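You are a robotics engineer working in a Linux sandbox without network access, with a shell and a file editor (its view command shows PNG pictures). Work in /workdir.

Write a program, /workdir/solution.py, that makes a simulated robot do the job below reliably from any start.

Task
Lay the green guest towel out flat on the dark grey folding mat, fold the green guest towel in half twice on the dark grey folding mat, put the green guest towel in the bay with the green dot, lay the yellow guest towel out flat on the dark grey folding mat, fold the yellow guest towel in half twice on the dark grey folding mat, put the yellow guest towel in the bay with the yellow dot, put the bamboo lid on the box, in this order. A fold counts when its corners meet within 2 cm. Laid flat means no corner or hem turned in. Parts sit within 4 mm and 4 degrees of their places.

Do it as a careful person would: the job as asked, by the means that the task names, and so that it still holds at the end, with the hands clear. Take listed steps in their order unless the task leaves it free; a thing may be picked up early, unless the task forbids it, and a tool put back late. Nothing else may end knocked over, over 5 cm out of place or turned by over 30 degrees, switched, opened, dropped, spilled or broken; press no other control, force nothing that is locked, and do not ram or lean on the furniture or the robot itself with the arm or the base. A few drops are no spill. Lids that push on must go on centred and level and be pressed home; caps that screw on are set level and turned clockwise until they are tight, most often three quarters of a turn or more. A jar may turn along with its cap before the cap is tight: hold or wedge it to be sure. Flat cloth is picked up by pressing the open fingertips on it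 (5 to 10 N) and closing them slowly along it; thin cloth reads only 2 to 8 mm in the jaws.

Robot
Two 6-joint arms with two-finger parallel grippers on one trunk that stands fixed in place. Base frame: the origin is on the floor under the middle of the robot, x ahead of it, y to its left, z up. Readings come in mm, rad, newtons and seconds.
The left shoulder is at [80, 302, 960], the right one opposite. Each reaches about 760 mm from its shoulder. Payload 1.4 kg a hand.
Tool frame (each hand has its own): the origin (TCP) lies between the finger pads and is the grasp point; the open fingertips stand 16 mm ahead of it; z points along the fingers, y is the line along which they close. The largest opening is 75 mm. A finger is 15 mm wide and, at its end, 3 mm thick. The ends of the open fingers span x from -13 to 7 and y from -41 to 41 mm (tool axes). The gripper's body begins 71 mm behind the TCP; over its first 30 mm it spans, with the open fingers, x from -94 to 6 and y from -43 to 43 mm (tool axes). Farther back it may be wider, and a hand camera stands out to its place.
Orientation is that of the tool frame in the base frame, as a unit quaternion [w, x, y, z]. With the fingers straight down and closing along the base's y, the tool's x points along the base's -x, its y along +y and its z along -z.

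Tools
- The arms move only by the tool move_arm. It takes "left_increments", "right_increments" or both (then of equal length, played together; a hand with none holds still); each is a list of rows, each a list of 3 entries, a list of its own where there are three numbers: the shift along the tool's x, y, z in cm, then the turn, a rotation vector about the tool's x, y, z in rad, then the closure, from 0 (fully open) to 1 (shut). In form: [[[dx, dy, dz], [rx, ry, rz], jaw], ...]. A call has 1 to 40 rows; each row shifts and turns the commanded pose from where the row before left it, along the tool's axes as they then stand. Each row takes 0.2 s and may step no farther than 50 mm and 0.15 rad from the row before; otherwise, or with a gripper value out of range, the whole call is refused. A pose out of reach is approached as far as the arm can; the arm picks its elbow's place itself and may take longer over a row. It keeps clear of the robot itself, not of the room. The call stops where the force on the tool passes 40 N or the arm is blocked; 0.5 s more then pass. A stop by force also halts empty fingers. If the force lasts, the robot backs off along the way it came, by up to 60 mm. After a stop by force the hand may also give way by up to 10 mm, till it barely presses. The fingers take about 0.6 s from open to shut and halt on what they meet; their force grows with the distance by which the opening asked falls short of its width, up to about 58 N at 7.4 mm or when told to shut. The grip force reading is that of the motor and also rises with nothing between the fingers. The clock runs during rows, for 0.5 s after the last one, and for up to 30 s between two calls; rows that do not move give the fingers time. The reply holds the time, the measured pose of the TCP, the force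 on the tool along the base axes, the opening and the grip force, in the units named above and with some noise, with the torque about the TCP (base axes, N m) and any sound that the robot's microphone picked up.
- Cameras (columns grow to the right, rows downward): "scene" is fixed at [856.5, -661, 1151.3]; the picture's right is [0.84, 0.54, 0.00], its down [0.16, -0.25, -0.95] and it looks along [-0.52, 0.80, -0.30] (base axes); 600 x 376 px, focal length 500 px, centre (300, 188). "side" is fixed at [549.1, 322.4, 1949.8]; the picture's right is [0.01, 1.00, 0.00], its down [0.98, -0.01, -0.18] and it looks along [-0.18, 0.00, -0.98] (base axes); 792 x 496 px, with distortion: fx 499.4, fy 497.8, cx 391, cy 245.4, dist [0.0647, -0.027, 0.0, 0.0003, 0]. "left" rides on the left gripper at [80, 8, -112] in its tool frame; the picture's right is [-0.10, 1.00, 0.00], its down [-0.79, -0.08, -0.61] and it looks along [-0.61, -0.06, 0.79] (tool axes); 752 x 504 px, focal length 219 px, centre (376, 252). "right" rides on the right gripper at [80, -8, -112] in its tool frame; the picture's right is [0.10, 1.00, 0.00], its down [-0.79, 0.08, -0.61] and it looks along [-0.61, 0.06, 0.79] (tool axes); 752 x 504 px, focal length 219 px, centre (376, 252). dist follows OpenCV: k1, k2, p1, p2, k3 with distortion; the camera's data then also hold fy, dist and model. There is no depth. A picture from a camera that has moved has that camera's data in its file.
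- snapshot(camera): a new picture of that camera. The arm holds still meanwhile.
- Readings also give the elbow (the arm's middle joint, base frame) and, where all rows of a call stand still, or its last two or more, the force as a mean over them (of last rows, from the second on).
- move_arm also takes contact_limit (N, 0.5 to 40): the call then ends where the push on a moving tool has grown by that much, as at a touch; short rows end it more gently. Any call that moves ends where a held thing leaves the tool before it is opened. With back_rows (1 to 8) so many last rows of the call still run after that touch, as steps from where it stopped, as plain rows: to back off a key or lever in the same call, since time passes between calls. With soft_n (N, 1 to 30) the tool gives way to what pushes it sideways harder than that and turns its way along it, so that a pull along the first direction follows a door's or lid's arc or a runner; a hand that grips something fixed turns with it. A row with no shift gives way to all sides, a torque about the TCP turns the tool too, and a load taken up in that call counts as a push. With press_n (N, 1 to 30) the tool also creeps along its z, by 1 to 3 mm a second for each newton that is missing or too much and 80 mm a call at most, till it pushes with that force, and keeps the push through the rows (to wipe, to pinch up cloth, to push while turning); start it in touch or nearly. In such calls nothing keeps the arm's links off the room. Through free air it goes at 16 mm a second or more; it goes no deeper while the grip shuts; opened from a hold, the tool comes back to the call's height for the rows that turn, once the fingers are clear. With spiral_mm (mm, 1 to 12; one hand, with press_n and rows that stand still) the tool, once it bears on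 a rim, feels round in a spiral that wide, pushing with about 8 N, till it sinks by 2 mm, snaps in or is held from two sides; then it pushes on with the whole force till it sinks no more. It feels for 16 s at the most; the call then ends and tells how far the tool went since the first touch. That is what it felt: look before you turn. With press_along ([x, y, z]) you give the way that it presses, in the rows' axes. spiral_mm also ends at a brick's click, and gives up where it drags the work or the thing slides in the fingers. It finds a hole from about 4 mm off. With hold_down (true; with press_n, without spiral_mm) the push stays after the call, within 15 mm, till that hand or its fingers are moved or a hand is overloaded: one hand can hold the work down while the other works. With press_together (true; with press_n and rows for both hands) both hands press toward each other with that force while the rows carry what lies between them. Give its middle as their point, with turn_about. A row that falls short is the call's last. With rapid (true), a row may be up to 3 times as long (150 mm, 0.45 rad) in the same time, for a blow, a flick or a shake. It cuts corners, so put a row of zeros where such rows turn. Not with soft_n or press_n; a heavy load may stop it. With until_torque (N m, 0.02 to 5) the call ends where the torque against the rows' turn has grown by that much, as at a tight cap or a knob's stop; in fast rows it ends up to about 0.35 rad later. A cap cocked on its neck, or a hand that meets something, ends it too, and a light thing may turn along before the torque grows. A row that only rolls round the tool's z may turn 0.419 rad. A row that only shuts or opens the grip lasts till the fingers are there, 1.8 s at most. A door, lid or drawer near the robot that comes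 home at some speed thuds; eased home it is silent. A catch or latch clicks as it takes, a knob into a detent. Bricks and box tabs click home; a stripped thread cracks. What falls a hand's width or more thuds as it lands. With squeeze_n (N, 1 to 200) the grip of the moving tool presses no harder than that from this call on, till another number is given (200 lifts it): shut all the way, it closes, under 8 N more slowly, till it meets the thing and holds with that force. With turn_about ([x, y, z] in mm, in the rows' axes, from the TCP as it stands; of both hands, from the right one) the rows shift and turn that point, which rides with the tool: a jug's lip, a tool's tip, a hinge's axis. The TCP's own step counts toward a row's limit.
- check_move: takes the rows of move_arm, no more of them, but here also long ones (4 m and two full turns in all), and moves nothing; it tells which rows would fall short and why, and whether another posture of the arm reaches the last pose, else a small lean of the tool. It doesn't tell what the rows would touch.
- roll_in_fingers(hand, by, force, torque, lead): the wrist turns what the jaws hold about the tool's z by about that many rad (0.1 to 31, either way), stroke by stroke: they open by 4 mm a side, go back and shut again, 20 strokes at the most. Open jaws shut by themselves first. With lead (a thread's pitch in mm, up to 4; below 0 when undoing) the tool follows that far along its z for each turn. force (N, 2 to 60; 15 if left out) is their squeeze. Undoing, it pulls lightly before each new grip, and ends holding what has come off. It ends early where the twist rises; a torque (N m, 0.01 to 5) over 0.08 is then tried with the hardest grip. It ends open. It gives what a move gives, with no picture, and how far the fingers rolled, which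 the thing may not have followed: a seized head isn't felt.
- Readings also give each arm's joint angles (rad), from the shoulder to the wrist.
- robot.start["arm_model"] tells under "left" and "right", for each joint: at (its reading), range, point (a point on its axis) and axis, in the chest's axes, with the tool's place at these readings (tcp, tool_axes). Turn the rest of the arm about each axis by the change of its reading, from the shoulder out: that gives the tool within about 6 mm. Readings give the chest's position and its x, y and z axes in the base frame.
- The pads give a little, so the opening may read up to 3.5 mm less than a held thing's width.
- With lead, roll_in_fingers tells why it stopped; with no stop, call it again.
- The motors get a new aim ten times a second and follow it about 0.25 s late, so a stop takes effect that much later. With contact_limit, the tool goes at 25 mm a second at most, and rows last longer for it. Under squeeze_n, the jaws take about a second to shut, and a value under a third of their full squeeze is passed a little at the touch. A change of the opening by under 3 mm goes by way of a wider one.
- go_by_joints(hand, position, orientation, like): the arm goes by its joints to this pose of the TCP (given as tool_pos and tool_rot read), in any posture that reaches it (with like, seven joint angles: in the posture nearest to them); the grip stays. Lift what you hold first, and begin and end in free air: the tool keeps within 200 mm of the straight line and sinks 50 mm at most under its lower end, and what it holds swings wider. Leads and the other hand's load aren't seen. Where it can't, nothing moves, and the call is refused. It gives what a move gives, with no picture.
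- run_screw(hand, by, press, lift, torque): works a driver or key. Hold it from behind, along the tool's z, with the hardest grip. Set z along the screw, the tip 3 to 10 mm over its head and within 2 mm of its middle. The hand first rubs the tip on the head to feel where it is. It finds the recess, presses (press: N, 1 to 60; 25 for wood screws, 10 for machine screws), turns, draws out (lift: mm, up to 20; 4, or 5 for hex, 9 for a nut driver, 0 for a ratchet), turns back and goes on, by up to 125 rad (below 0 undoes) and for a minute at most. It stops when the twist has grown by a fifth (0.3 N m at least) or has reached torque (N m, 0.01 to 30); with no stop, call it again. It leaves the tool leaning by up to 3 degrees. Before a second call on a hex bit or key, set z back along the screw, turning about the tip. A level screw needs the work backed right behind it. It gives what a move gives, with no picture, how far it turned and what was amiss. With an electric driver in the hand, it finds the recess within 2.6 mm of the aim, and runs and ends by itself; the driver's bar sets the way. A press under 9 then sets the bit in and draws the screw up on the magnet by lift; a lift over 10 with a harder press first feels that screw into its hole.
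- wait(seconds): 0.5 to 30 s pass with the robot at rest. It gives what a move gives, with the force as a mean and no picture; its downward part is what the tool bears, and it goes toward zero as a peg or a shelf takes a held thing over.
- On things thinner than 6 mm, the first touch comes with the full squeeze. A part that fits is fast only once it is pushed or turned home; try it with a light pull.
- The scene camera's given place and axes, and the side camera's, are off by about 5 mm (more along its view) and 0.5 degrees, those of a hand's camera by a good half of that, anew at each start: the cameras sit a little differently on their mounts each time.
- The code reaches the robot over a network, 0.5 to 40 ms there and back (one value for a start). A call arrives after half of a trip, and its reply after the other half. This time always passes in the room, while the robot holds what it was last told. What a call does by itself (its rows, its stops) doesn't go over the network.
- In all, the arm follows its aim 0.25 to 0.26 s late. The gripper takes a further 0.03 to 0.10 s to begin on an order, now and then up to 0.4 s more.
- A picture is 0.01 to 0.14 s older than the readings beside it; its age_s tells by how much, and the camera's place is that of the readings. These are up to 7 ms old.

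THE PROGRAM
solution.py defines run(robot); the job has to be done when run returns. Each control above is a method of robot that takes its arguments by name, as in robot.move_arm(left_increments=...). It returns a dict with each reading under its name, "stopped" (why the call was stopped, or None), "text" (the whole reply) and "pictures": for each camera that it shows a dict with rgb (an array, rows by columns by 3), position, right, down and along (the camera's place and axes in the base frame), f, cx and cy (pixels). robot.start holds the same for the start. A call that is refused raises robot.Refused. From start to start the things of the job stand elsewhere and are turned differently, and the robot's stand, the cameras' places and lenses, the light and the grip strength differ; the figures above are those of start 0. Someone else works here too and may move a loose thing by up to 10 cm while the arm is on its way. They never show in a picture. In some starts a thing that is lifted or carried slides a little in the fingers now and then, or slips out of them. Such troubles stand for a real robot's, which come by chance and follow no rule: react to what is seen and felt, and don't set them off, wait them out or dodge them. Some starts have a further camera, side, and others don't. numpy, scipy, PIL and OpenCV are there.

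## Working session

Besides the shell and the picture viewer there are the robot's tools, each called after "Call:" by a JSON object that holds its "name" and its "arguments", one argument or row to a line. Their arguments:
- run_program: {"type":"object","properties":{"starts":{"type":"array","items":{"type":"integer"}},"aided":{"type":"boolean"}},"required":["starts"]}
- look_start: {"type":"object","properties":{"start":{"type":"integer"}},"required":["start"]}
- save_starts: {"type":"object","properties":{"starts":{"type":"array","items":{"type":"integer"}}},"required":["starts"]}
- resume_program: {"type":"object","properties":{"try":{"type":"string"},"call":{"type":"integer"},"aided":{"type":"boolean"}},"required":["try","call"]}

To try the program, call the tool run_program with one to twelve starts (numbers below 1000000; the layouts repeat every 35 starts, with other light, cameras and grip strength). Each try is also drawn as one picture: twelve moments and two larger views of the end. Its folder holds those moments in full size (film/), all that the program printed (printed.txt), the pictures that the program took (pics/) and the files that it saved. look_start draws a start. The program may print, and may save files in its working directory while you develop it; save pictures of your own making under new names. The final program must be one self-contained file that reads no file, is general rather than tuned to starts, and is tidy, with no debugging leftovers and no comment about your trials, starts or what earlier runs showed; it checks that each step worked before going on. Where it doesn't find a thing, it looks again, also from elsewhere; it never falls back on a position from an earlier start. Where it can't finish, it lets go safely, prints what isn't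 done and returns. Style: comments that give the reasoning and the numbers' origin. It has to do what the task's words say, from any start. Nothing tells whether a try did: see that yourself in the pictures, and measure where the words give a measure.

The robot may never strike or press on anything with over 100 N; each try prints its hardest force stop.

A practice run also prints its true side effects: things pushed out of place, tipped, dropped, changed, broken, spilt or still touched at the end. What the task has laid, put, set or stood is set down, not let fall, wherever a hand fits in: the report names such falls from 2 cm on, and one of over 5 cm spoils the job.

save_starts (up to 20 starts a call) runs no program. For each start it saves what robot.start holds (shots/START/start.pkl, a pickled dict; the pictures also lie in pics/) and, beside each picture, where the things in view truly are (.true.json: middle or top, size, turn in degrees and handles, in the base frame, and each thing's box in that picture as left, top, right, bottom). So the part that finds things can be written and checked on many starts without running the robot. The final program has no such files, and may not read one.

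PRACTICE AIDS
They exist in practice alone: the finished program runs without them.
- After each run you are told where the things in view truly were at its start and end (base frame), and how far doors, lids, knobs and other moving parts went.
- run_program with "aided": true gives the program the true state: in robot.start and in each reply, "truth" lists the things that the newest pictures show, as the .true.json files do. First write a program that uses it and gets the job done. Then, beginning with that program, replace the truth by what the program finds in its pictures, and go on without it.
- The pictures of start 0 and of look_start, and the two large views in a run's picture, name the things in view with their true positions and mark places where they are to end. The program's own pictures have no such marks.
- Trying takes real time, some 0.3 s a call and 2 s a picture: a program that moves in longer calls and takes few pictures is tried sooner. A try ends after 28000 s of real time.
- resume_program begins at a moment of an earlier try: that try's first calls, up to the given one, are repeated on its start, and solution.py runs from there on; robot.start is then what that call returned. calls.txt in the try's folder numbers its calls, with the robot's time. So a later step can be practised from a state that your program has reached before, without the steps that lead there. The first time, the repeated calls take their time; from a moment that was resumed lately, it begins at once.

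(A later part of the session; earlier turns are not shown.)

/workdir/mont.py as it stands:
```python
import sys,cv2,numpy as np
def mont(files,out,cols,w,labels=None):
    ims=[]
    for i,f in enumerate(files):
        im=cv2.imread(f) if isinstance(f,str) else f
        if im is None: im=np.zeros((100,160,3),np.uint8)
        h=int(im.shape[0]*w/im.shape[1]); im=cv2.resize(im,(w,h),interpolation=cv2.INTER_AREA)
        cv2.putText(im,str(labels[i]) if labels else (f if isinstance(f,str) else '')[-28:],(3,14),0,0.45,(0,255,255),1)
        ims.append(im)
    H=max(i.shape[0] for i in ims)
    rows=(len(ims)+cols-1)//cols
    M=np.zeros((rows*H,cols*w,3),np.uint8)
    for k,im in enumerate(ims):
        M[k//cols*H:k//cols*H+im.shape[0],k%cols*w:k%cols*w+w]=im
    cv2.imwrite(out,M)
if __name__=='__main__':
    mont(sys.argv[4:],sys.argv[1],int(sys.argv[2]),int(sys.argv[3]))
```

```bash
cd /workdir; cat src/g_flat.py
```

```text
# ---------------------------------------------------------------------------------------------
# Laying a towel flat
# ---------------------------------------------------------------------------------------------

PINCH_WIDTH = 55.0      # less does not raise a pleat that the pads can take
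ROUNDS = 40             # looks at a towel before it is given up
STRETCH_MOST = 330.0    # the diagonal, less the two pinches
SPAN = 255.0            # the side of a flat towel's outline, which takes in the cloth's thickness


class Grip:
    """A place to pinch a towel: at a corner, or on a hem."""

    def __init__(self, spot, inward, corner):
        self.spot, self.inward, self.corner = spot, inward, corner

    @classmethod
    def at_corner(cls, corner):
        """So far in that both open fingertips are on the cloth."""
        depth = np.clip(33 / np.tan(corner.angle / 2), 28, 55)
        return cls(corner.tip + depth * corner.inward, corner.inward, True)

    @classmethod
    def on_hem(cls, shape, index):
        inward = np.cross(UP, unit(shape.at(index + 6) - shape.at(index - 6)))
        return cls(shape.at(index) + 28 * inward, inward, False)


def grip_choices(shape):
    """Ways to take the towel up, each with the odds that it helps.

    Hung from two neighbouring corners a towel falls open. Hung from a corner and a point of its hem it
    shows two such corners when laid down, and hung from anywhere its lowest point is a corner.
    """
    choices = []
    count = len(shape.outline)
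    for corner in shape.corners:
        grip = Grip.at_corner(corner)
        choices.append((0.06 * corner.odds + 0.002, [grip]))
        for other in shape.corners:
            run = (other.index - corner.index) % count * SPACING
            if other is not corner and run < count * SPACING / 2 and 120 < dist(corner.tip, other.tip) < 1.1 * TOWEL:
                neighbours = 0.15 + 0.85 * np.exp(-((run - TOWEL) / (25 if run > TOWEL else 55)) ** 2)
                choices.append((corner.odds * other.odds * neighbours, [grip, Grip.at_corner(other)]))
        for way in (-1, 1):
            run = min(shape.hem(corner, way), 100) - 6
            if run * SPACING > 90:
                choices.append((0.3 * corner.odds * ramp(run * SPACING, 30, 170), [grip, Grip.on_hem(shape, corner.index + way * run)]))
    return choices


def standing(stands, height, **rest):
    """stands: {arm: (spot, R)}. The waypoints with the fingertips this high over the spots."""
    return {arm: Way(touching(spot, R, height), R, **rest) for arm, (spot, R) in stands.items()}


class Spreader(Watcher):
    """Pinches towels, hangs them from one hand or two, and lays them down."""

    random = np.random.default_rng(0)

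    def stances(self, arm, grip, leans=(0.15,)):
        """The ways in which a hand can stand on a grip: cost, yaw and orientation. A corner is best pinched across."""
        found = []
        for yaw in bearing(grip.inward) + np.arange(-6, 6) * np.pi / 6:
            if abs(wrap(yaw - arm.outward(grip.spot))) < 2:
                for lean in {level_lean(arm, grip.spot, yaw, self.blocks, PINCH_WIDTH, lean) for lean in leans} - {None}:
                    askew = abs(wrap(yaw - bearing(grip.inward), np.pi)) * grip.corner
                    found.append((0.6 * askew + 0.5 * abs(lean - 0.15), yaw, facing(yaw, lean)))
        return found

    def touch_down(self, stands, start, height, push):
        """Lower the hands from start until they bear on the cloth with push. Returns how high each one stands.

        Near its shoulder an arm is so stiff that a few unforeseen layers would make 40 N: so it goes in steps
        worth 12 N, and stays where the cloth holds it up.
        """
        levels, going = dict.fromkeys(stands, start), list(stands)
        while going:
            for arm in going:
                levels[arm] = max(height, levels[arm] - 12 * arm.give())
            self.move({arm: standing(stands, levels[arm], push=push)[arm] for arm in going}, step=9, rest=1)
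            held = {arm: arm.tip[2] - TABLE - 4 for arm in going}
            going = [arm for arm in going if levels[arm] > max(height, held[arm])]
            levels.update({arm: max(levels[arm], level) for arm, level in held.items()})
        return levels

    def pinch(self, stands, width=PINCH_WIDTH, exact=False, height=0.0, push=PINCH_PUSH):
        """Press the open fingertips on the cloth, close them along it and lift a little. Returns where they touched."""
        def over(rise, **rest):
            return {arm: standing(stands, levels[arm] + rise, **rest)[arm] for arm in stands}

        self.reach(standing(stands, height + 70, width=width))
        if exact:
            for arm in stands:
                self.look(arm)      # calibrates the arm in this very posture
        start = height + (16 if exact else 30)
        self.move(standing(stands, start), step=30)
        self.settle(stands, 1.0 if exact else 4.0)
        levels = self.touch_down(stands, start, height, push)
        touched = {arm: arm.tip for arm in stands}
        try:
            # A row that moves a little lasts 0.2 s; one that only shuts would wait for the fingers.
            self.move(over(-0.3, width=0), rows=6, rest=2)
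        except Trouble as trouble:
            # Cloth that shifts under the closing fingers can end the call; the pinch is good all the same.
            self.note("closing", str(trouble))
            self.move(over(0, width=0, push=push / 2), rows=4, rest=2)
        self.move(over(12, push=0), rows=2)
        for _ in range(3):
            if any(arm.squeeze < 25 for arm in stands):
                self.note("weak", [(arm.width, arm.squeeze) for arm in stands])
                self.move({arm: Way() for arm in stands}, rest=2)
        self.check_hold(stands)
        return touched

    def check_hold(self, arms):
        if any(arm.width < 1.5 for arm in arms):
            raise Trouble("the towel is not in the fingers")

    def release(self, arms, width=45.0):
        """Open, and draw the fingers back along themselves, then up."""
        self.move({arm: Way(width=width) for arm in arms}, rest=1)
        self.move({arm: [Way(p := arm.goal[0] - 35 * arm.goal[1][:, 2]), Way(p + 50 * UP)] for arm in arms}, step=30)

    def let_go(self):
        """After a mishap: lower what is still held onto the mat, open, and rise."""
        holding = [arm for arm in self.arms if arm.jaw > 0.9 and arm.width > 1.5]
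        for ways in ({arm: Way(at(arm.goal[0], min(arm.goal[0][2], TABLE + 45)), push=0) for arm in holding},
                     {arm: Way(width=PINCH_WIDTH, push=0) for arm in self.arms},
                     {arm: Way(at(arm.goal[0] + 30 * unit(arm.goal[0] - self.other(arm).goal[0]), max(arm.goal[0][2], 870)))
                      for arm in self.arms}):
            with contextlib.suppress(Trouble):
                if ways:
                    self.move(ways, step=30, rest=1)

    def recover(self, trouble):
        self.note("trouble", str(trouble))
        if isinstance(trouble, Snag):
            with contextlib.suppress(Trouble):
                self.pull_off(trouble.arm)
        self.let_go()

    def pull_off(self, caught):
        """Free a finger that a towel clings to: the other hand takes the hanging cloth and pulls it off.
        Where it takes it, and how the caught hand is turned, differs from try to try."""
        other = self.other(caught)
        top = self.work.point(-10, 0, 300)
        below = top - self.random.uniform(140, 190) * UP
        above, beside = facing(caught.outward(top), 0.8), facing(other.outward(top), 1.3)
        self.reach({caught: Way(top - TIP * above[:, 2], above, 0), other: Way(below - 120 * at(beside[:, 2], 0), beside, OPEN)})
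        self.move({other: Way(below + 10 * at(beside[:, 2], 0))}, step=25, rest=2)
        self.move({other: Way(width=0)}, rest=1)
        self.move({caught: Way(width=OPEN)})
        if other.width < 1.5:
            return
        # The soft arms pull with 30 N when told to stand 200 mm farther apart than the cloth allows.
        left, turn = heading(self.work.yaw + np.pi / 2), self.random.uniform(0, 1.2)
        self.move({arm: Way(self.work.point(-10, 220 * arm.side, 170), tipped(facing(self.work.yaw - turn * arm.side), -arm.side * left, 0.9))
                   for arm in self.arms}, step=12, rest=1)
        self.move({arm: Way(p := self.work.point(-20, 125 * arm.side, 170), arm.downward(p)) for arm in self.arms})

    def pair(self, middle, yaw, apart, turns, roll=0.0):
        """Both hands with their fingertips to the left and right of middle, in a frame that faces along yaw.

        turns are the hands' yaws in that frame; roll leans them ahead. They lean apart as far as they need to.
        """
        frame = rot(UP * yaw)
        for tilt in np.arange(0.1, 0.85, 0.1):
            ways = {}
            for arm in self.arms:
                tips = middle + frame[:, 1] * arm.side * apart / 2
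                R = frame @ rot([0, -roll, 0]) @ rot([-arm.side * tilt, 0, 0]) @ facing(turns[arm])
                R = arm.leaned(tips - TIP * R[:, 2], R)
                ways[arm] = Way(tips - TIP * R[:, 2], R)
            if arms_gap(*(arm_balls(arm, way.p, way.R) for arm, way in ways.items())) > 8:
                return ways
        raise Trouble("the hands would be too close")

    def move_pair(self, poses, **options):
        self.move({arm: [ways[arm] for ways in poses] for arm in self.arms}, **options)

    def pair_options(self, grips):
        """The ways for both hands to take two grips so that the towel will hang untwisted, best first.

        Each holds: cost, the gap between the arms, the stands, the yaw of the pair of hands, the side of them
        on which the towel lies, and each hand's yaw in that frame when it pinches and when the towel hangs.
        """
        found = []
        for taken in (dict(zip(self.arms, grips)), dict(zip(self.arms, grips[::-1]))):
            yaw = bearing(taken[self.left].spot - taken[self.right].spot) - np.pi / 2
            swing = wrap(self.work.yaw - yaw)
            if abs(swing) > 2.1:
                continue
            # The towel keeps its face up, so it will lie on that side of the hands on which it lies now.
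            side = np.sign(sum(grip.inward for grip in grips) @ heading(yaw)) or 1
            options = {}
            for arm, grip in taken.items():
                inward = bearing(vec(side, -arm.side * grip.corner))
                options[arm] = []
                for cost, hand_yaw, R in self.stances(arm, grip, (0.15, 0.45, 0.7)):
                    ahead = arm.outward(self.work.point(0, 100 * arm.side)) - self.work.yaw
                    wanted = wrap(hand_yaw - bearing(grip.inward) + inward - ahead)
                    turn = np.clip(wanted, -1.45, 1.45)
                    options[arm].append((cost + abs(wanted - turn), arm_balls(arm, touching(grip.spot, R), R),
                                         (grip.spot, R), (hand_yaw - yaw, ahead + turn)))
            for left, right in itertools.product(*options.values()):
                stands, turns = (dict(zip(self.arms, values)) for values in zip(left[2:], right[2:]))
                found.append((left[0] + right[0] + 0.3 * abs(swing), arms_gap(left[1], right[1]), stands, yaw, side, turns))
        return sorted(found, key=lambda option: option[0])

    def hoisting(self, stands, yaw, turns, top):
        """The poses by which both hands lift what they have pinched and bring it to top, side by side."""
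        spots = [spot for spot, _ in stands.values()]
        middle, apart = at(np.mean(spots, 0), TABLE + 85), min(dist(*spots), 175)
        swing = wrap(self.work.yaw - yaw)
        poses = [standing(stands, 85, width=0, push=0)]
        for t in np.linspace(0, 1, 3 + int(abs(swing) / 0.35))[1:]:
            p = at(middle + (top - middle) * t, middle[2] + (top - middle)[2] * min(1, 1.6 * t))
            poses.append(self.pair(p, yaw + swing * t, apart,
                                   {arm: last + (1 - t) * wrap(first - last) for arm, (first, last) in turns.items()}))
        return poses

    def hang_from_two(self, grips):
        """Pinch, lift, draw the towel taut between the hands and lay it over the work square.
        Returns False if the hands cannot take these grips."""
        # What hangs below the fingers: a side less the pinch from two corners, else up to most of the diagonal.
        length = 205 if all(grip.corner for grip in grips) else 260
        top = self.work.point(-20, 0, length + 45)
        least = 8
        for _, gap, stands, yaw, side, turns in self.pair_options(grips):
            if gap > least:
                with contextlib.suppress(Trouble):
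                    poses = self.hoisting(stands, yaw, turns, top)
                    # Friction may leave each hand some 6 mm nearer to the other.
                    nearer = {arm: (spot + 6 * unit(stands[self.other(arm)][0] - spot), R) for arm, (spot, R) in stands.items()}
                    if self.route(standing(stands, 70, width=PINCH_WIDTH), [standing(nearer, 0, push=PINCH_PUSH)] + poses):
                        break
                self.note("refused", gap)
                least = max(least + 2, min(gap, 60) + 6)        # try one with more room
        else:
            return False
        self.pinch(stands)
        self.move_pair(poses, step=35)
        turns = {arm: last for arm, (_, last) in turns.items()}
        # The arms are soft: they stay behind their command once the cloth is taut.
        for apart in np.arange(dist(self.left.tip, self.right.tip) + 20, STRETCH_MOST, 20):
            self.move(self.pair(top, self.work.yaw, apart, turns), rest=1)
            self.check_hold(self.arms)
            reached = dist(self.left.tip, self.right.tip)
            if reached < apart - 22:
                break
        self.note("taut", reached, apart, side)
        way = -side * heading(self.work.yaw)
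        for shift in (0, 15, 30, 50):
            end = self.work.p + way * (length / 2 - 5) + shift * unit(self.mat.p - self.work.p)
            poses = [self.pair(p, self.work.yaw, reached + 8, turns) for p in self.laying_path(end, way, length)]
            if self.allows({arm: [ways[arm] for ways in poses] + [Way(width=45)] for arm in self.arms}):
                break
        self.move_pair(poses, step=self.lay_step)
        self.check_hold(self.arms)
        self.release(self.arms)
        return True

    def hang_from_one(self, grip):
        """Pinch, lift and lay the towel out toward the shoulder, so that a corner trails. False if out of reach."""
        options = [(cost + dist(grip.spot, arm.foot) / 200 + 0.3 * abs(wrap(yaw - arm.outward(grip.spot))), arm, R)
                   for arm in self.arms for cost, yaw, R in self.stances(arm, grip)]
        for _, arm, R in sorted(options, key=lambda option: option[0])[:8]:
            stands = {arm: (grip.spot, R)}
            if self.route(standing(stands, 70, width=PINCH_WIDTH), [standing(stands, 0, push=PINCH_PUSH)]):
                break
        else:
            return False
        self.pinch(stands)
        way = -heading(self.work.yaw - arm.side * 0.9)
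        path = [at(grip.spot, TABLE + 200)] + laying_path(self.work.p + 130 * way, way, 310, slide=10)
        path = [arm.nearer(p + TIP * UP, 1.1) for p in path]
        self.move({arm: [Way(p, arm.downward(p)) for p in path]}, step=35)
        self.check_hold([arm])
        self.release([arm])
        return True

    def spread(self, shape, whim, singly):
        """One round of taking the towel up and laying it down. whim varies the choice, lest a bad one repeat."""
        choices = [(odds * self.random.lognormal(0, whim), grips) for odds, grips in grip_choices(shape)
                   if len(grips) == 1 or not singly]
        for odds, grips in sorted(choices, key=lambda choice: -choice[0]):
            self.note("choice", odds, [(g.spot, g.corner) for g in grips])
            if self.hang_from_one(*grips) if len(grips) == 1 else self.hang_from_two(grips):
                return
        raise Trouble("no hand reaches the towel")

    def drag(self, spot, shift, width=0.0, push=3.0):
        """Press the fingertips on the cloth and slide it along; open ones stand across the way."""
        options = [(dist(spot, arm.foot) / 200 + abs(lean) + (2 * abs(wrap(yaw - bearing(shift), np.pi)) if width else abs(turn)),
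                    arm, facing(yaw, lean))
                   for arm in self.arms for turn in np.arange(-1.5, 1.6, 0.25) for yaw in [arm.outward(spot) + turn]
                   for lean in [level_lean(arm, spot + shift, yaw, self.blocks, width)]
                   if lean is not None and can_stand(arm, touching(spot, facing(yaw, lean)), facing(yaw, lean), self.blocks, width, push)]
        if not options:
            raise Trouble("no hand reaches the towel")
        _, arm, R = min(options, key=lambda option: option[0])
        stands = {arm: (spot, R)}
        self.reach(standing(stands, 70, width=width))
        self.move(standing(stands, 20), step=30)
        self.settle([arm], 3.0)
        level = self.touch_down(stands, 20, 0, push)[arm]
        # The hand trails its command by about a centimetre while it rubs.
        self.move({arm: Way(touching(spot + shift + 10 * unit(shift), R, level))}, step=12, rest=1)
        self.move({arm: [Way(arm.goal[0] - 10 * unit(shift), push=0), Way(touching(spot + shift, R, 70))]}, step=30)

    def make_room(self, colour):
        """Slide that towel out of the work square and the 30 mm round it, if it lies there."""
        for _ in range(4):
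            shape = self.towel(colour)
            away = max((*self.work.R.T[:2], *-self.work.R.T[:2]), key=lambda axis: axis @ (shape.middle - self.work.p))
            inside = shape.outline[self.work.covers(shape.outline, 30)]
            depths = TOWEL / 2 + 30 - (inside - self.work.p) @ away
            self.note("room", colour, shape, depths.max(initial=0))
            if depths.max(initial=0) < 10:
                return
            deepest = inside[depths > depths.max() - 15].mean(0)
            self.drag(deepest + 35 * unit(away + unit(shape.middle - deepest)), away * min(depths.max() + 5, 70), OPEN)

    def smooth(self, shape, tips):
        """Slack shows as two corners being too near each other: draw out the corner that is most so."""
        short = slack(tips)
        spans = tips[:, None] - tips
        pulls = (spans * (short / np.maximum(np.linalg.norm(spans, axis=2), 1))[..., None]).sum(1)
        k = np.linalg.norm(pulls, axis=1).argmax()
        self.drag(tips[k] + 24 * unit(shape.middle - tips[k]), unit(pulls[k]) * (short[k].max() + 5))

    def lay_flat(self, colour):
        """Returns the corners of the flat towel."""
        areas, slacks = [], []
        for attempt in range(ROUNDS):
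            try:
                shape = self.towel(colour)
                tips = shape.square()
                self.note("shape", colour, shape, tips)
                if tips is not None and self.mat.covers(tips, 25).all():
                    slacks.append(slack(tips).sum())
                    gaining = len(slacks) < 3 or slacks[-1] < 0.85 * slacks[-3]
                    if slack(tips).max() < (6 if gaining else 10):
                        if self.mat.covers(tips).all():
                            return tips
                        self.drag(shape.middle, 40 * unit(self.work.p - shape.middle), OPEN)
                        continue
                    if gaining:
                        self.smooth(shape, tips)
                        continue
                # Pinched through both layers, a towel that lies doubled is laid down doubled again and again.
                areas.append(shape.area / TOWEL ** 2)
                doubled = len(areas) >= 3 and np.ptp(areas[-3:]) < 0.07 and 0.42 < areas[-1] < 0.7
                slacks = []
                self.places[colour] = self.work.p
                self.spread(shape, min(0.06 * len(areas), 0.6), doubled)
            except Trouble as trouble:
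                self.recover(trouble)
        raise Trouble(f"the {colour} towel does not lie flat")


def slack(tips):
    """By how much each two of four corners are nearer to each other than those of a flat towel."""
    flat = SPAN * np.sqrt([np.roll((0, 1, 2, 1), k) for k in range(4)])
    return np.maximum(flat - np.linalg.norm(tips[:, None] - tips, axis=2), 0)


def laying_path(end, way, length, slide=35.0):
    """Fingertip places that lay down a cloth hanging by length. They follow an arc that sets out level, so the
    lower hem is dragged from the moment it meets the table and cannot curl under."""
    steps = ((-50, length + 25), (0, length), (0.3 * length, 0.9 * length), (0.6 * length, 0.72 * length),
             (0.9 * length, 0.44 * length), (length + slide / 2, 35), (length + slide, 12))
    return [at(end + way * (x - length - slide), TABLE + z) for x, z in steps]
```

```bash
cd /workdir; cat src/i_pack.py; cat ex2.py
```

```text
# ---------------------------------------------------------------------------------------------
# Box and lid
# ---------------------------------------------------------------------------------------------

def walls(box):
    """The box's sides and its divider."""
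    long, short = CASE
    return ([Block(box.point(0, y * (short - WALL / 2)), box.yaw, (long, WALL / 2), BOX_TOP) for y in (-1, 1)]
            + [Block(box.point(x * (long - WALL / 2), 0), box.yaw, (WALL / 2, short), BOX_TOP) for x in (-1, 0, 1)])


class Packer(Folder):
    """Puts folded towels into the box, and the lid on it."""

    def bay(self, colour):
        return self.box.point(-BAY if colour == "green" else BAY, 0)

    def find_box(self):
        views = []
        for turn in (0, 0.35, -0.35):
            views += self.survey(self.box.p, turn)
            with contextlib.suppress(Trouble):
                self.box = self.box_in(views)
                return
        raise Trouble("the box was not found")

    def stow(self, colour, stack):
        """Pinch the stack's middle, so that it hangs evenly, and spread it on the floor of its bay."""
        self.find_box()
        bay = self.bay(colour)
        options = []
        for arm in self.arms:
            takes = [(yaw, level_lean(arm, stack.p, yaw, self.blocks, OPEN, 0, 10)) for yaw in stack.yaw + vec(1, 3) * np.pi / 2]
            puts = [(yaw, level_lean(arm, bay, yaw, walls(self.box), OPEN, lean, 18))
                    for yaw in self.box.yaw + np.arange(4) * np.pi / 2 for _, lean in takes if lean is not None]
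            options += [(abs(take[1]) + 2 * abs(take[1] - put[1]) + 0.1 * abs(wrap(take[0] - put[0])), arm, facing(*take), facing(*put))
                        for take in takes for put in puts if None not in take + put and abs(wrap(take[0] - put[0])) < 2]
        if not options:
            raise Trouble("no hand reaches both the folded towel and its bay")
        cost, arm, take, put = min(options, key=lambda option: option[0])
        self.note('stow', cost, take[:, 2], put[:, 2])
        self.pinch({arm: (stack.p, take)}, OPEN, height=10, push=9)
        # The stack hangs some 60 mm below the fingertips, and has to clear the rim.
        self.move({arm: [Way(touching(stack.p, take, 135)), Way(touching(bay, put, 135), put)]}, step=30, rest=1)
        self.check_hold([arm])
        self.note("over bay", colour, self.look(arm))
        with self.among(walls(self.box)):
            self.settle([arm], 2.0)
            self.move({arm: Way(touching(bay, put, 22))}, step=15)
            self.move({arm: Way(touching(bay, put, 20), width=OPEN, push=2)}, rows=5, rest=1)
            self.move({arm: [Way(arm.goal[0] - 30 * put[:, 2], push=0), Way(touching(bay, put, 135))]}, step=25)
        self.note("stowed", colour, self.survey(bay, close=True))
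        self.outlines.pop(colour)

    def find_lid(self, rise=0.0):
        """Look at the lid from above and from the side; if it is not where it was, over the whole table."""
        arm = min(self.arms, key=lambda arm: dist(self.lid.p, arm.foot))
        views = []
        for x, y, z, yaw, lean in ((-20, -90 * arm.side, 230, 0.5 * arm.side, 0.3), (-10, 0, 200, 0, 0.25)):
            p = at(self.lid.p, TABLE + z + rise) + self.work.R @ vec(x, y, 0)
            p = arm.nearer(vec(max(p[0], 280), p[1], p[2]), 0.6)
            self.reach({arm: Way(p, arm.downward(p, self.work.yaw + yaw, lean), OPEN, 0)})
            views.append(self.look(arm))
        try:
            self.lid = self.lid_in(views, Block(self.lid.p, self.lid.yaw, (320, 240), TABLE), rise, [] if rise else [self.box])
        except Trouble:
            if rise:
                raise
            views = [view for y in (-250, 0, 250) for view in self.survey(self.mat.point(0, y))]
            self.lid = self.lid_in(views, self.whole_table(), 0, [self.box])

    def knob_stands(self, arm, lid, rise=0.0):
        """The hand's poses on the knob, in the lid's frame, that it can reach there: fingertips 5 mm over the plate."""
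        poses = []
        for lean in np.arange(-0.3, 0.76, 0.075):
            for turn in (0, np.pi):
                R = facing(turn, lean)
                p = UP * (PLUG + PLATE + 5) - TIP * R[:, 2] + 3 * R[:, 0]
                if all(can_stand(arm, lid.point(*p) + UP * (rise + up), lid.R @ R, [], 45) for up in (0, 45)):
                    poses.append((round(lean, 3), p, R))
        return poses

    def lid_grip(self, rise, target, target_rise):
        """The arm and its pose on the knob with which the lid can be taken to target; None if no arm reaches both."""
        options = [(abs(lean - 0.1) + dist(target.p, arm.foot) / 1000, arm, p, R, goal) for arm in self.arms
                   for lean, p, R in self.knob_stands(arm, self.lid, rise)
                   for goal in (target, Block(target.p, target.yaw + np.pi, CASE, target.top))
                   if any(np.allclose(R, other) for _, _, other in self.knob_stands(arm, goal, target_rise))]
        return min(options, key=lambda option: option[0])[1:] if options else None

    def move_lid(self, rise, target, target_rise):
        """Carry the lid by its knob, low over the table, from rise to target. False if no arm reaches both."""
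        grip = self.lid_grip(rise, target, target_rise)
        if grip is None:
            return False
        arm, p, R, goal = grip
        start = self.lid

        def holding(lid, height, **rest):
            return {arm: Way(lid.point(*p) + UP * height, lid.R @ R, **rest)}

        def beside_box(lid):
            """Next to the box, on the side where that lid is."""
            return Block(self.box.point(0, np.sign(self.box.local(lid.p)[1]) * (2 * CASE[1] + 35)), goal.yaw, CASE, TABLE)

        with self.among([]):
            self.reach(holding(start, rise + 70, width=50))
            self.look(arm)
            self.move(holding(start, rise + 25), step=25)
            self.settle([arm], 1.0)
            self.move(holding(start, rise), rows=3)
            self.settle([arm], 1.5)
            self.move({arm: Way(width=0)}, rest=1)
            self.note("knob", arm.width)
            if not 12 < arm.width < 28:
                raise Trouble("the knob is not in the fingers")
            try:
                # The arm sags by some 12 mm under the lid.
                self.move(holding(start, rise + 35), step=15)
                if rise:
                    self.move(holding(beside_box(goal), rise + 35), step=20)
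                if target_rise:
                    self.move(holding(beside_box(start), 35), step=25)
                    self.move(holding(beside_box(start), target_rise + 35), step=15)
                self.move(holding(goal, target_rise + 35), step=20, rest=1)
                self.settle([arm], 1.0)
                self.look(arm)
                self.note("lifted", arm)
                self.move(holding(goal, target_rise + PLUG + 4), step=10)
                self.settle([arm], 0.7)
                self.note("lifted", arm)
                self.move(holding(goal, target_rise, push=15 if target_rise else 3), rows=5, rest=1)
                self.note("lifted", arm)
            finally:
                # Wherever the carrying ended, the lid is under the hand.
                held_p, held_R = arm.pose
                turn = held_R @ R.T
                self.lid = Block(held_p - turn @ p, bearing(turn[:, 0]), CASE, TABLE + PLUG + PLATE)
                self.lid.top += SEAT * self.box.covers(self.lid.p)
            self.move({arm: Way(width=50, push=0)}, rest=1)
            self.move(holding(goal, target_rise + 70), step=25)
        return True

    def press_lid(self):
        """Press either end of the lid home with the fingertips. Returns how far each end stands over its seat."""
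        heights = []
        seated = BOX_TOP + PLATE - TABLE
        for x in (-130, 130):
            spot = self.box.point(x, 0)
            arm = min(self.arms, key=lambda arm: dist(spot, arm.foot))
            while spot[0] < 285:        # nearer than this, the hand would meet the robot
                spot = spot + 5 * unit(self.box.p - spot)
            stands = {arm: (spot, arm.leaned(at(spot, BOX_TOP + 70), facing(arm.outward(spot), 0.1), 0.3))}
            self.reach(standing(stands, seated + 55, width=0, push=0))
            self.look(arm)
            with self.among([]):
                self.move(standing(stands, seated + 15), step=25)
                self.move(standing(stands, seated + 3, push=12), rows=4, rest=1)
                heights.append(arm.tip[2] - TABLE - seated)
                self.move(standing(stands, seated + 55, push=0), rows=3)
        self.note("pressed", *heights)
        return heights

    def lid_sits(self):
        heights = self.press_lid()
        self.find_lid(SEAT)
        # A lid whose plug is on the rim stands 8 mm higher.
        return max(heights) < 4.5 and dist(self.lid.p, self.box.p) < 4 and abs(wrap(self.lid.yaw - self.box.yaw, np.pi)) < 0.04

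    def put_lid_on(self):
        """Where no arm reaches both the lid and the box, or the lid does not sit, it goes by way of the mat."""
        stopover = Block(self.work.p, self.box.yaw, CASE, TABLE)
        for _ in range(8):
            try:
                if self.box.covers(self.lid.p):
                    if self.lid_sits():
                        return
                    self.move_lid(SEAT, stopover, 0)
                    continue
                self.find_lid()
                if self.lid_grip(0, self.box, SEAT):
                    self.find_box()
                if not (self.move_lid(0, self.box, SEAT) or self.move_lid(0, stopover, 0)):
                    break
            except Trouble as trouble:
                self.recover(trouble)
        raise Trouble("the lid is not on the box")
"""fold-2 experiments from a state after fold 1"""
from dev import *
class Ex(Dev):
    def begin(s,colour):
        s.colour=colour
        shape=s.towel(colour,close=True); s.strip=shape.rectangle(s.work.yaw)[0]
        s.N=s.strip.R[:,0]; s.E=s.strip.R[:,1]
        C=s.tc(colour); e=(C-C.mean(0))@s.E
        front=sorted([k for k in range(4) if e[k]>0],key=lambda k:-C[k,2]); rear=sorted([k for k in range(4) if e[k]<0],key=lambda k:C[k,2])
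        s.order=front+rear; s.stage('strip',s.left,False); return s.strip
    def stage(s,tag,arm,shot=True,other=False):
        s.rec.tag=tag
        if shot: s.hand_view(arm)
        if other: s.hand_view(s.other(arm))
        C=s.tc(s.colour)[s.order]; tip=arm.pose[0]+TIP*arm.pose[1][:,2]; D=C-tip; M=C-C.mean(0)
        s.log(tag.ljust(7),'tip',np.round([(tip-s.strip.p)@s.E,(tip-s.strip.p)@s.N,tip[2]-740]).astype(int),'w',arm.width,'e',np.round(D@s.E).astype(int),'n',np.round(D@s.N).astype(int),'z',C[:,2].astype(int)-740,'xy',round(max(dist(a,b) for a in C for b in C)))
    def crest(s,depth=35,bias=-3,width=65,push=8,path=FOLD_PATH,opening=35,trace=True,lift=125):
        arm=s.left; strip=s.strip; spot=strip.point(strip.half[0]-depth,-bias); way=s.E
        R=facing(strip.yaw,level_lean(arm,spot,strip.yaw,s.blocks,width))
        s.pinch({arm:(spot,R)},width,True,3,push); s.stage('pinched',arm)
        crest=spot+60*way
        ways=[Way(touching(spot,R,lift),R)]+[Way(touching(crest-short*way,T,h),T) for short,h,roll in path for T in [tipped(R,-way,roll)]]
        if trace:
            for k,w in enumerate(ways): s.move({arm:w},step=25); s.stage('p%d'%k,arm)
        else: s.move({arm:ways},step=25); s.stage('laid',arm)
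        s.move({arm:Way(width=opening)},rest=1); s.stage('open',arm)
        s.move({arm:[Way(p:=arm.goal[0]-35*arm.goal[1][:,2]),Way(p+50*UP)]},step=30); s.stage('out',arm)
    def classic(s,depth=35,inset=30,width=56,roll=1.0,over=0,opening=40,last=30,push=8):
        arm=s.left; strip=s.strip; way=s.E; s.blocks=[]
        spot=strip.point(strip.half[0]-depth,-strip.half[1]+inset)
        R=facing(strip.yaw,level_lean(arm,spot,strip.yaw,s.blocks,width))
        s.pinch({arm:(spot,R)},width,True,3,push); s.stage('pinched',arm)
        C=s.tc(s.colour)[s.order]; low=(C[0]-strip.p)@way
        end=strip.point(strip.half[0]-depth,low-inset-width/2-10+over)
        s.move({arm:[Way(touching(spot+(end-spot)*t,T,h),T) for t,h,r in((0.12,55,0.2),(0.35,80,0.55),(0.6,80,0.85),(0.85,55,1),(1,last,1)) for T in [tipped(R,-way,r*roll)]]},step=20); s.stage('laid',arm)
        s.move({arm:Way(width=opening)},rest=1); s.stage('open',arm)
        s.move({arm:Way(arm.goal[0]+30*way+15*UP,tipped(R,-way,roll*0.7))},step=10); pass
        s.move({arm:[Way(p:=arm.goal[0]+35*way+20*UP,tipped(R,-way,roll*0.4)),Way(p+40*UP,R)]},step=12,rest=2); pass
        s.rec.tag='end'; s.survey(s.strip.point(0,50),close=True); s.stage('end',arm,False)
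```

```bash
cd /workdir; cat f2.py seq.py top.py | head -120; cat runs/040_start12/log.txt | cut -c1-220
```

```text
"""fold-2 results, corners named by layer: f2.py RUN"""
import sys,glob,re,ast,numpy as np
rows=[]
for f in sorted(glob.glob('runs/'+sys.argv[1]+'*/log.txt')):
    t=open(f).read(); F1=None; pin=None; tag=''
    for l in t.split('\n'):
        A=[np.array(ast.literal_eval(x)) for x in re.findall(r'\[-?\d+(?:, -?\d+){3}\]',l)]
        if '] depth' in l or '] variant' in l: tag=l.split('] ')[1]
        if ' F1 n' in l: F1=A
        if 'pinched:' in l: pin=A[0]
        if '   pinch (' in l: hand=l.split("'")[1]
        if ' F2 n' in l and F1:
            s=1 if hand=='l' else -1
            n1,e1,z1=F1; front=[k for k in range(4) if e1[k]*s>0]; rear=[k for k in range(4) if e1[k]*s<0]
            front.sort(key=lambda k:-z1[k]); rear.sort(key=lambda k:z1[k]); o=front+rear
            n,e,z=A
            print(f[5:].split('/')[0].replace('_start','/'),tag,hand,'F1 n',n1[o],'e',(e1*s)[o],'| pin',abs(pin[o]),'| F2 e',(e*s)[o],'n',n[o],'z',z[o],l.split(' xy ')[1].split()[0])
            rows.append(np.r_[(e*s)[o],n[o],z[o]])
print('order: lower-outer, lower-inner, upper-inner, upper-outer'); print(np.mean(rows,0).round(),np.std(rows,0).round())
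"""top views of the logged shapes: seq.py RUN first last [cols]"""
import sys,glob,pickle
from dev import *
from mont import mont
from top import view,topview
ims=[];lab=[]
for spec in sys.argv[2:]:
    r,a,b=spec.split(':'); run=glob.glob('runs/'+r)[0]
    S=pickle.load(open(run+'/shots.pkl','rb'))
    for f in pickle.load(open(run+'/shapes.pkl','rb')):
        if not int(a)<=f['n']<=int(b): continue
        mid=f['C'].mean(0) if len(f['C']) else f['middle']
        g,im=topview(view(run,S,f['views'][0]),mid,np.pi,(190,190),745,1.0); im=np.ascontiguousarray(im)
        for k,c in enumerate(g.cells(f['C']) if len(f['C']) else []): cv2.putText(im,str(k),(int(c[1])-4,int(c[0])+4),0,0.5,(0,0,255),2)
        for p,k in f['grips']:
            c=g.cells(p[None])[0]; cv2.circle(im,(int(c[1]),int(c[0])),8,(255,0,0) if k else (255,255,0),2)
        ims.append(im); lab.append('%s #%d'%(r.replace('_start','/'),f['n']))
cols=int(sys.argv[1]); mont(ims,'view/a.png',cols,1500//cols,lab)
"""top views of logged folds: top.py RUN [k]"""
import sys,glob,pickle
from dev import *
from mont import mont
def view(run,S,i):
    s=S[i-1]; v=View(dict(s['pic'],rgb=cv2.imread(run+'/'+s['file'])[...,::-1])); v.p,v.R=s['fit'][:2]; return v
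def topview(v,p,yaw,half,z=748,cell=0.6):
    g=Map(Block(p,yaw,half,z),cell); im=np.exp(np.nan_to_num(g.colours(v)))-4
    return g,np.ascontiguousarray(np.clip(im*1.7,0,255).astype(np.uint8)[...,::-1])
if __name__=='__main__':
    ims=[];lab=[]
    for run in sorted(glob.glob('runs/'+sys.argv[1]+'*')):
        if not os.path.exists(run+'/folds.pkl'): continue
        S=pickle.load(open(run+'/shots.pkl','rb'))
        for f in pickle.load(open(run+'/folds.pkl','rb')):
            if len(sys.argv)>2 and str(f['k']) not in sys.argv[2]: continue
            for i in f['views'][:int(sys.argv[4]) if len(sys.argv)>4 else 2]:
                p,yaw,half=f['block']; g,im=topview(view(run,S,i),p,yaw,(90,90 if f['k']==2 else 150))
                if f['C'] is not None:
                    for k,c in enumerate(g.cells(f['C'])): cv2.circle(im,(int(c[1]),int(c[0])),2,(0,0,255),-1)
                ims.append(im); lab.append(run[5:].replace('_start','/')+' %s%d'%(f['colour'][0],f['call']))
    cols=int(sys.argv[3]) if len(sys.argv)>3 else 4
    mont(ims,'view/a.png',cols,min(420,1500//cols),lab)
def masked(run,S,i):
    s=S[i-1]
    class R: start=s['r']
    b=Body(R); v=b.hand_view(b.arms[HANDS.index(s['cam'])],dict(s['pic'],rgb=cv2.imread(run+'/'+s['file'])[...,::-1])); v.p,v.R=s['fit'][:2]; return v
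[51/18.2] LID #19 score 1.01 doubt 0.49
[51/18.2]    est-true [0.1, 1.4] -0.41 lid-box [-3.0, -703.0] 0.0 z [740.0, 775.0] tilt 0 box [5.0, 360.0]
[51/18.2] mat [-1.0, -1.0] 0.0 work [-40.0, 45.0] 0 towel box [-0.5, 2.0] -0.0 lid [0.1, 1.4] -0.41 fits [194, 184, 109, 127, 147, 185, 113, 141, 206, 180]
[51/18.2]    work [-40.0, 105.0]
[60/22.4] ROOM #23 yellow area 0.54 depth 59.98
[100/36.9] ROOM #37 yellow area 0.53 depth 0.0
[113/42.1] SHAPE 1 #45 green area 0.44 PART open 0.44 top 792 at [69, 76]
[113/42.1]    choice 0.04 c1:8 c2:37
[197/57.6]    weak [(9.0, 58.5), (7.5, 7.5)]
[205/58.7]    weak [(9.0, 59.2), (7.5, 7.6)]
[212/59.9]    weak [(9.0, 58.8), (7.5, 7.2)]
[220/61.0]    pinch ('l', 9.0, 58.9) ('r', 7.5, 7.2)
[257/66.1]    taut 142.34 169.09 1.0
[316/76.7] SHAPE 2 #67 green area 0.50 whole open 0.48 top 803 at [-55, 0]
[316/76.7]    choice 0.21 c2:39 h0:77
[379/91.0]    weak [(5.0, 39.3), (7.0, 7.5)]
[386/92.2]    weak [(5.0, 39.7), (7.0, 7.7)]
[392/93.3]    weak [(5.0, 39.5), (7.0, 7.6)]
[398/94.5]    pinch ('l', 5.0, 40.1) ('r', 7.0, 7.8)
[441/100.6]    taut 136.35 164.09 -1.0
[489/112.5] SHAPE 3 #88 green area 0.54 whole open 0.51 top 793 at [70, 33]
[489/112.5]    choice 0.47 c1:31 c2:34
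[533/131.0] #94 L 8 [396, 65, 765] F [-0.0, -0.0, 6.7] w 9.2 1.2 R 8 [557, -2, 765] F [-0.2, -0.5, 8.6] w 9.0 0.7 stopped in row 5 (right hand): the held thing left the tool; the commanded pose is now the measured one
[537/132.1]    closing a move ended early: stopped in row 5 (right hand): the held thing left the tool; the commanded pose is now the measured one
[548/134.8]    pinch ('l', 4.0, 59.3) ('r', 4.5, 36.6)
[575/140.9]    taut 186.84 209.96 1.0
[611/150.6] SHAPE 4 #108 green area 1.03 whole open 0.96 top 749 far-left-near-right [257, 247, 246, 256] diag 351 361 at [9, -11]
[630/159.9] SHAPE 5 #118 green area 1.05 whole open 1.0 top 747 far-left-near-right [257, 250, 257, 258] diag 361 362 at [7, -13]
[687/178.5]    pinch ('l', 4.2, 59.3) ('r', 4.5, 38.8)
[691/178.5]    pinched: corners along closing line [103, -98, -100, 101] miss [-1, 1] [-1, -3]
[739/190.4] FOLD1 #139 green size [131.4, 254.1] excess 3.26 area 0.538 yaw 0
[739/190.4]    F1 n [0, 2, -4, 2] e [130, 126, -129, -127] z [8, 3, 3, 7] xy 259 3d 259 0.5 763
[783/206.7]    pinch ('l', 4.5, 48.4)
[783/206.7]    end left way -1 flap 38.46 moved 3.79 z 9.49
[818/214.1]    end left way -1 flap 38.46 moved 187.18 z 27.13
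[834/221.0] FOLD2 #161 green size [136.2, 133.0] excess 6.0 area 0.290 yaw 0
[834/221.0]    F2 n [-5, -2, 1, 6] e [-10, 22, -9, -3] z [28, 27, 3, 6] xy 32 3d 39 0.27 784
[841/224.2] BOX #165 score 0.99 doubt 0.76 moved [0.4, 1.0] est-true [-0.2, 3.0]
[841/224.2]    stow 0.0 [0.0, 0.0, -1.0] [0.0, 0.0, -1.0]
[883/235.8]    pinch ('l', 14.5, 53.1)
[923/239.8]    over bay #173 n [10, 3, -9, -5] e [-12, 22, -8, -3] z [135, 129, 93, 100] xy 35 3d 48 0.15 911
[976/250.7]    stowed #182 n [-4, -4, -7, 15] e [-14, 22, -7, 0] z [38, 38, 9, 22] xy 36 3d 41 0.27 783
[976/250.7]    off bay [5.2, -3.4]
[976/250.7]    work [-40.0, 45.0]
[988/256.5] SHAPE 6 #190 yellow area 0.53 PART open 0.52 top 788 at [-26, -180]
[988/256.5]    choice 0.52 c3:32 c2:33
[991/256.5]    refused 9.92
[995/256.5]    refused 17.07
[1021/268.9]    pinch ('l', 4.0, 59.0) ('r', 4.0, 58.7)
[1053/276.8]    taut 198.78 232.53 -1.0
[1085/288.1] SHAPE 7 #217 yellow area 0.91 whole open 0.87 top 774 at [12, -7]
[1085/288.1]    choice 0.54 c1:29 c0:35
[1112/300.3]    pinch ('l', 4.0, 59.7) ('r', 3.8, 58.6)
[1137/306.7]    taut 218.44 256.33 1.0
[1160/316.4] SHAPE 8 #238 yellow area 1.01 whole open 0.97 top 756 far-left-near-right [258, 243, 244, 253] diag 354 352 at [12, -1]
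[1177/326.1] SHAPE 9 #248 yellow area 1.05 whole open 0.99 top 747 far-left-near-right [256, 253, 254, 255] diag 357 363 at [7, 2]
[1210/345.8]    pinch ('l', 4.2, 59.1) ('r', 4.2, 50.6)
[1213/345.8]    pinched: corners along closing line [-102, -98, 102, 101] miss [-1, 2] [0, -1]
[1242/357.3] FOLD1 #271 yellow size [127.5, 254.8] excess 2.53 area 0.524 yaw 0
[1242/357.3]    F1 n [-3, -1, 3, 1] e [-128, 130, 128, -129] z [3, 4, 9, 9] xy 259 3d 259 0.5 764
[1277/372.6]    pinch ('r', 6.5, 37.4)
[1277/372.6]    end right way 1 flap 38.48 moved 3.4 z 10.34
[1292/377.4]    end right way 1 flap 38.48 moved 189.84 z 27.95
[1311/384.2] FOLD2 #290 yellow size [131.8, 132.4] excess 4.76 area 0.281 yaw 2
[1311/384.2]    F2 n [-2, 0, 5, -3] e [-18, 7, 4, 7] z [23, 5, 9, 25] xy 25 3d 31 0.27 789
[1317/387.1] BOX #294 score 0.78 doubt 0.76 moved [0.1, -0.1] est-true [-0.0, 2.9]
[1317/387.1]    stow 0.0 [0.0, 0.0, -1.0] [0.0, 0.0, -1.0]
[1360/400.4] #299 L 8 [439, 53, 769] F [-0.2, 0.6, 6.8] w 27.0 7.2 stopped in row 4 (left hand): the held thing left the tool; the commanded pose is now the measured one
[1367/401.8]    closing a move ended early: stopped in row 4 (left hand): the held thing left the tool; the commanded pose is now the measured one
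[1384/404.5]    pinch ('l', 11.8, 55.6)
[1407/408.0]    over bay #304 n [4, -12, -7, 16] e [-11, -2, 6, 7] z [112, 68, 84, 114] xy 29 3d 55 0.15 923
[1456/420.2]    stowed #315 n [10, -19, -5, 14] e [-14, 1, 4, 9] z [28, 13, 9, 32] xy 34 3d 39 0.26 801
[1456/420.2]    off bay [4.0, -8.3]
[1464/424.9] LID #321 score 0.85 doubt 0.85
[1464/424.9]    est-true [-1.7, 1.3] -0.42 lid-box [-3.0, -703.0] 0.0 z [740.0, 775.0] tilt 0 box [5.0, 360.0]
[1479/434.9]    knob 23.8
[1496/444.5]    hand [418.6, -2.0, 808.5] F [0.0, 1.0, -1.9] w 23.8
[1496/444.5]    est-true [44.0, 318.9] 0.26 lid-box [-44.0, -316.0] 0.0 z [775.0, 810.0] tilt 0 box [5.0, 360.0]
[1501/447.4]    hand [420.2, -0.6, 787.5] F [-0.6, -0.5, -2.1] w 23.8
[1501/447.4]    est-true [43.0, 317.9] 0.26 lid-box [-43.0, -315.0] 0.0 z [754.0, 790.0] tilt 0 box [5.0, 360.0]
[1505/449.3]    hand [419.7, -2.1, 773.1] F [1.0, 0.2, 0.9] w 23.8
[1505/449.3]    est-true [44.0, 318.9] -0.74 lid-box [-44.0, -316.0] 1.0 z [740.0, 775.0] tilt 0 box [5.0, 360.0]
[1515/455.3] LID #354 score 0.82 doubt 0.88
[1515/455.3]    est-true [0.4, 1.3] -0.34 lid-box [-44.0, -316.0] 1.0 z [740.0, 775.0] tilt 0 box [5.0, 360.0]
[1523/458.9] BOX #358 score 0.78 doubt 0.75 moved [0.4, -0.0] est-true [0.3, 2.8]
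[1538/471.0]    knob 23.8
[1541/473.1] #370 L 5 [424, 10, 810] F [-3.2, 0.7, -0.3] w 0.0 45.4 stopped in row 3 (left hand): the held thing left the tool; the commanded pose is now the measured one
[1542/474.1]    trouble a move ended early: stopped in row 3 (left hand): the held thing left the tool; the commanded pose is now the measured one
[1551/480.5] LID #379 score 0.89 doubt 0.86
[1551/480.5]    est-true [0.1, 1.2] -0.47 lid-box [-49.0, -312.0] 1.0 z [740.0, 775.0] tilt 0 box [5.0, 360.0]
[1560/485.5] BOX #383 score 0.78 doubt 0.76 moved [-0.1, -0.1] est-true [0.3, 2.8]
[1574/496.4]    knob 23.8
[1593/507.4]    hand [463.8, 317.2, 858.2] F [0.0, -1.0, -2.3] w 23.8
[1593/507.4]    est-true [0.3, 0.8] 0.28 lid-box [0.0, 2.0] 0.0 z [823.0, 859.0] tilt 0 box [5.0, 360.0]
[1602/511.8]    hand [464.8, 316.4, 834.5] F [0.0, 0.2, -2.3] w 23.8
[1602/511.8]    est-true [-0.7, 0.8] 0.28 lid-box [1.0, 2.0] 0.0 z [800.0, 836.0] tilt 0 box [5.0, 360.0]
[1608/513.6]    hand [463.7, 316.8, 819.0] F [2.3, -0.5, 12.1] w 23.8
[1608/513.6]    est-true [0.3, 2.8] 0.28 lid-box [0.0, 0.0] 0.0 z [787.0, 822.0] tilt 0 box [5.0, 360.0]
[1626/526.9]    pressed -3.01 -3.64
[1633/530.5] LID #430 score 0.97 doubt 0.82
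[1633/530.5]    est-true [-1.8, 0.8] -0.05 lid-box [0.0, 0.0] 0.0 z [787.0, 822.0] tilt 0 box [5.0, 360.0]
```

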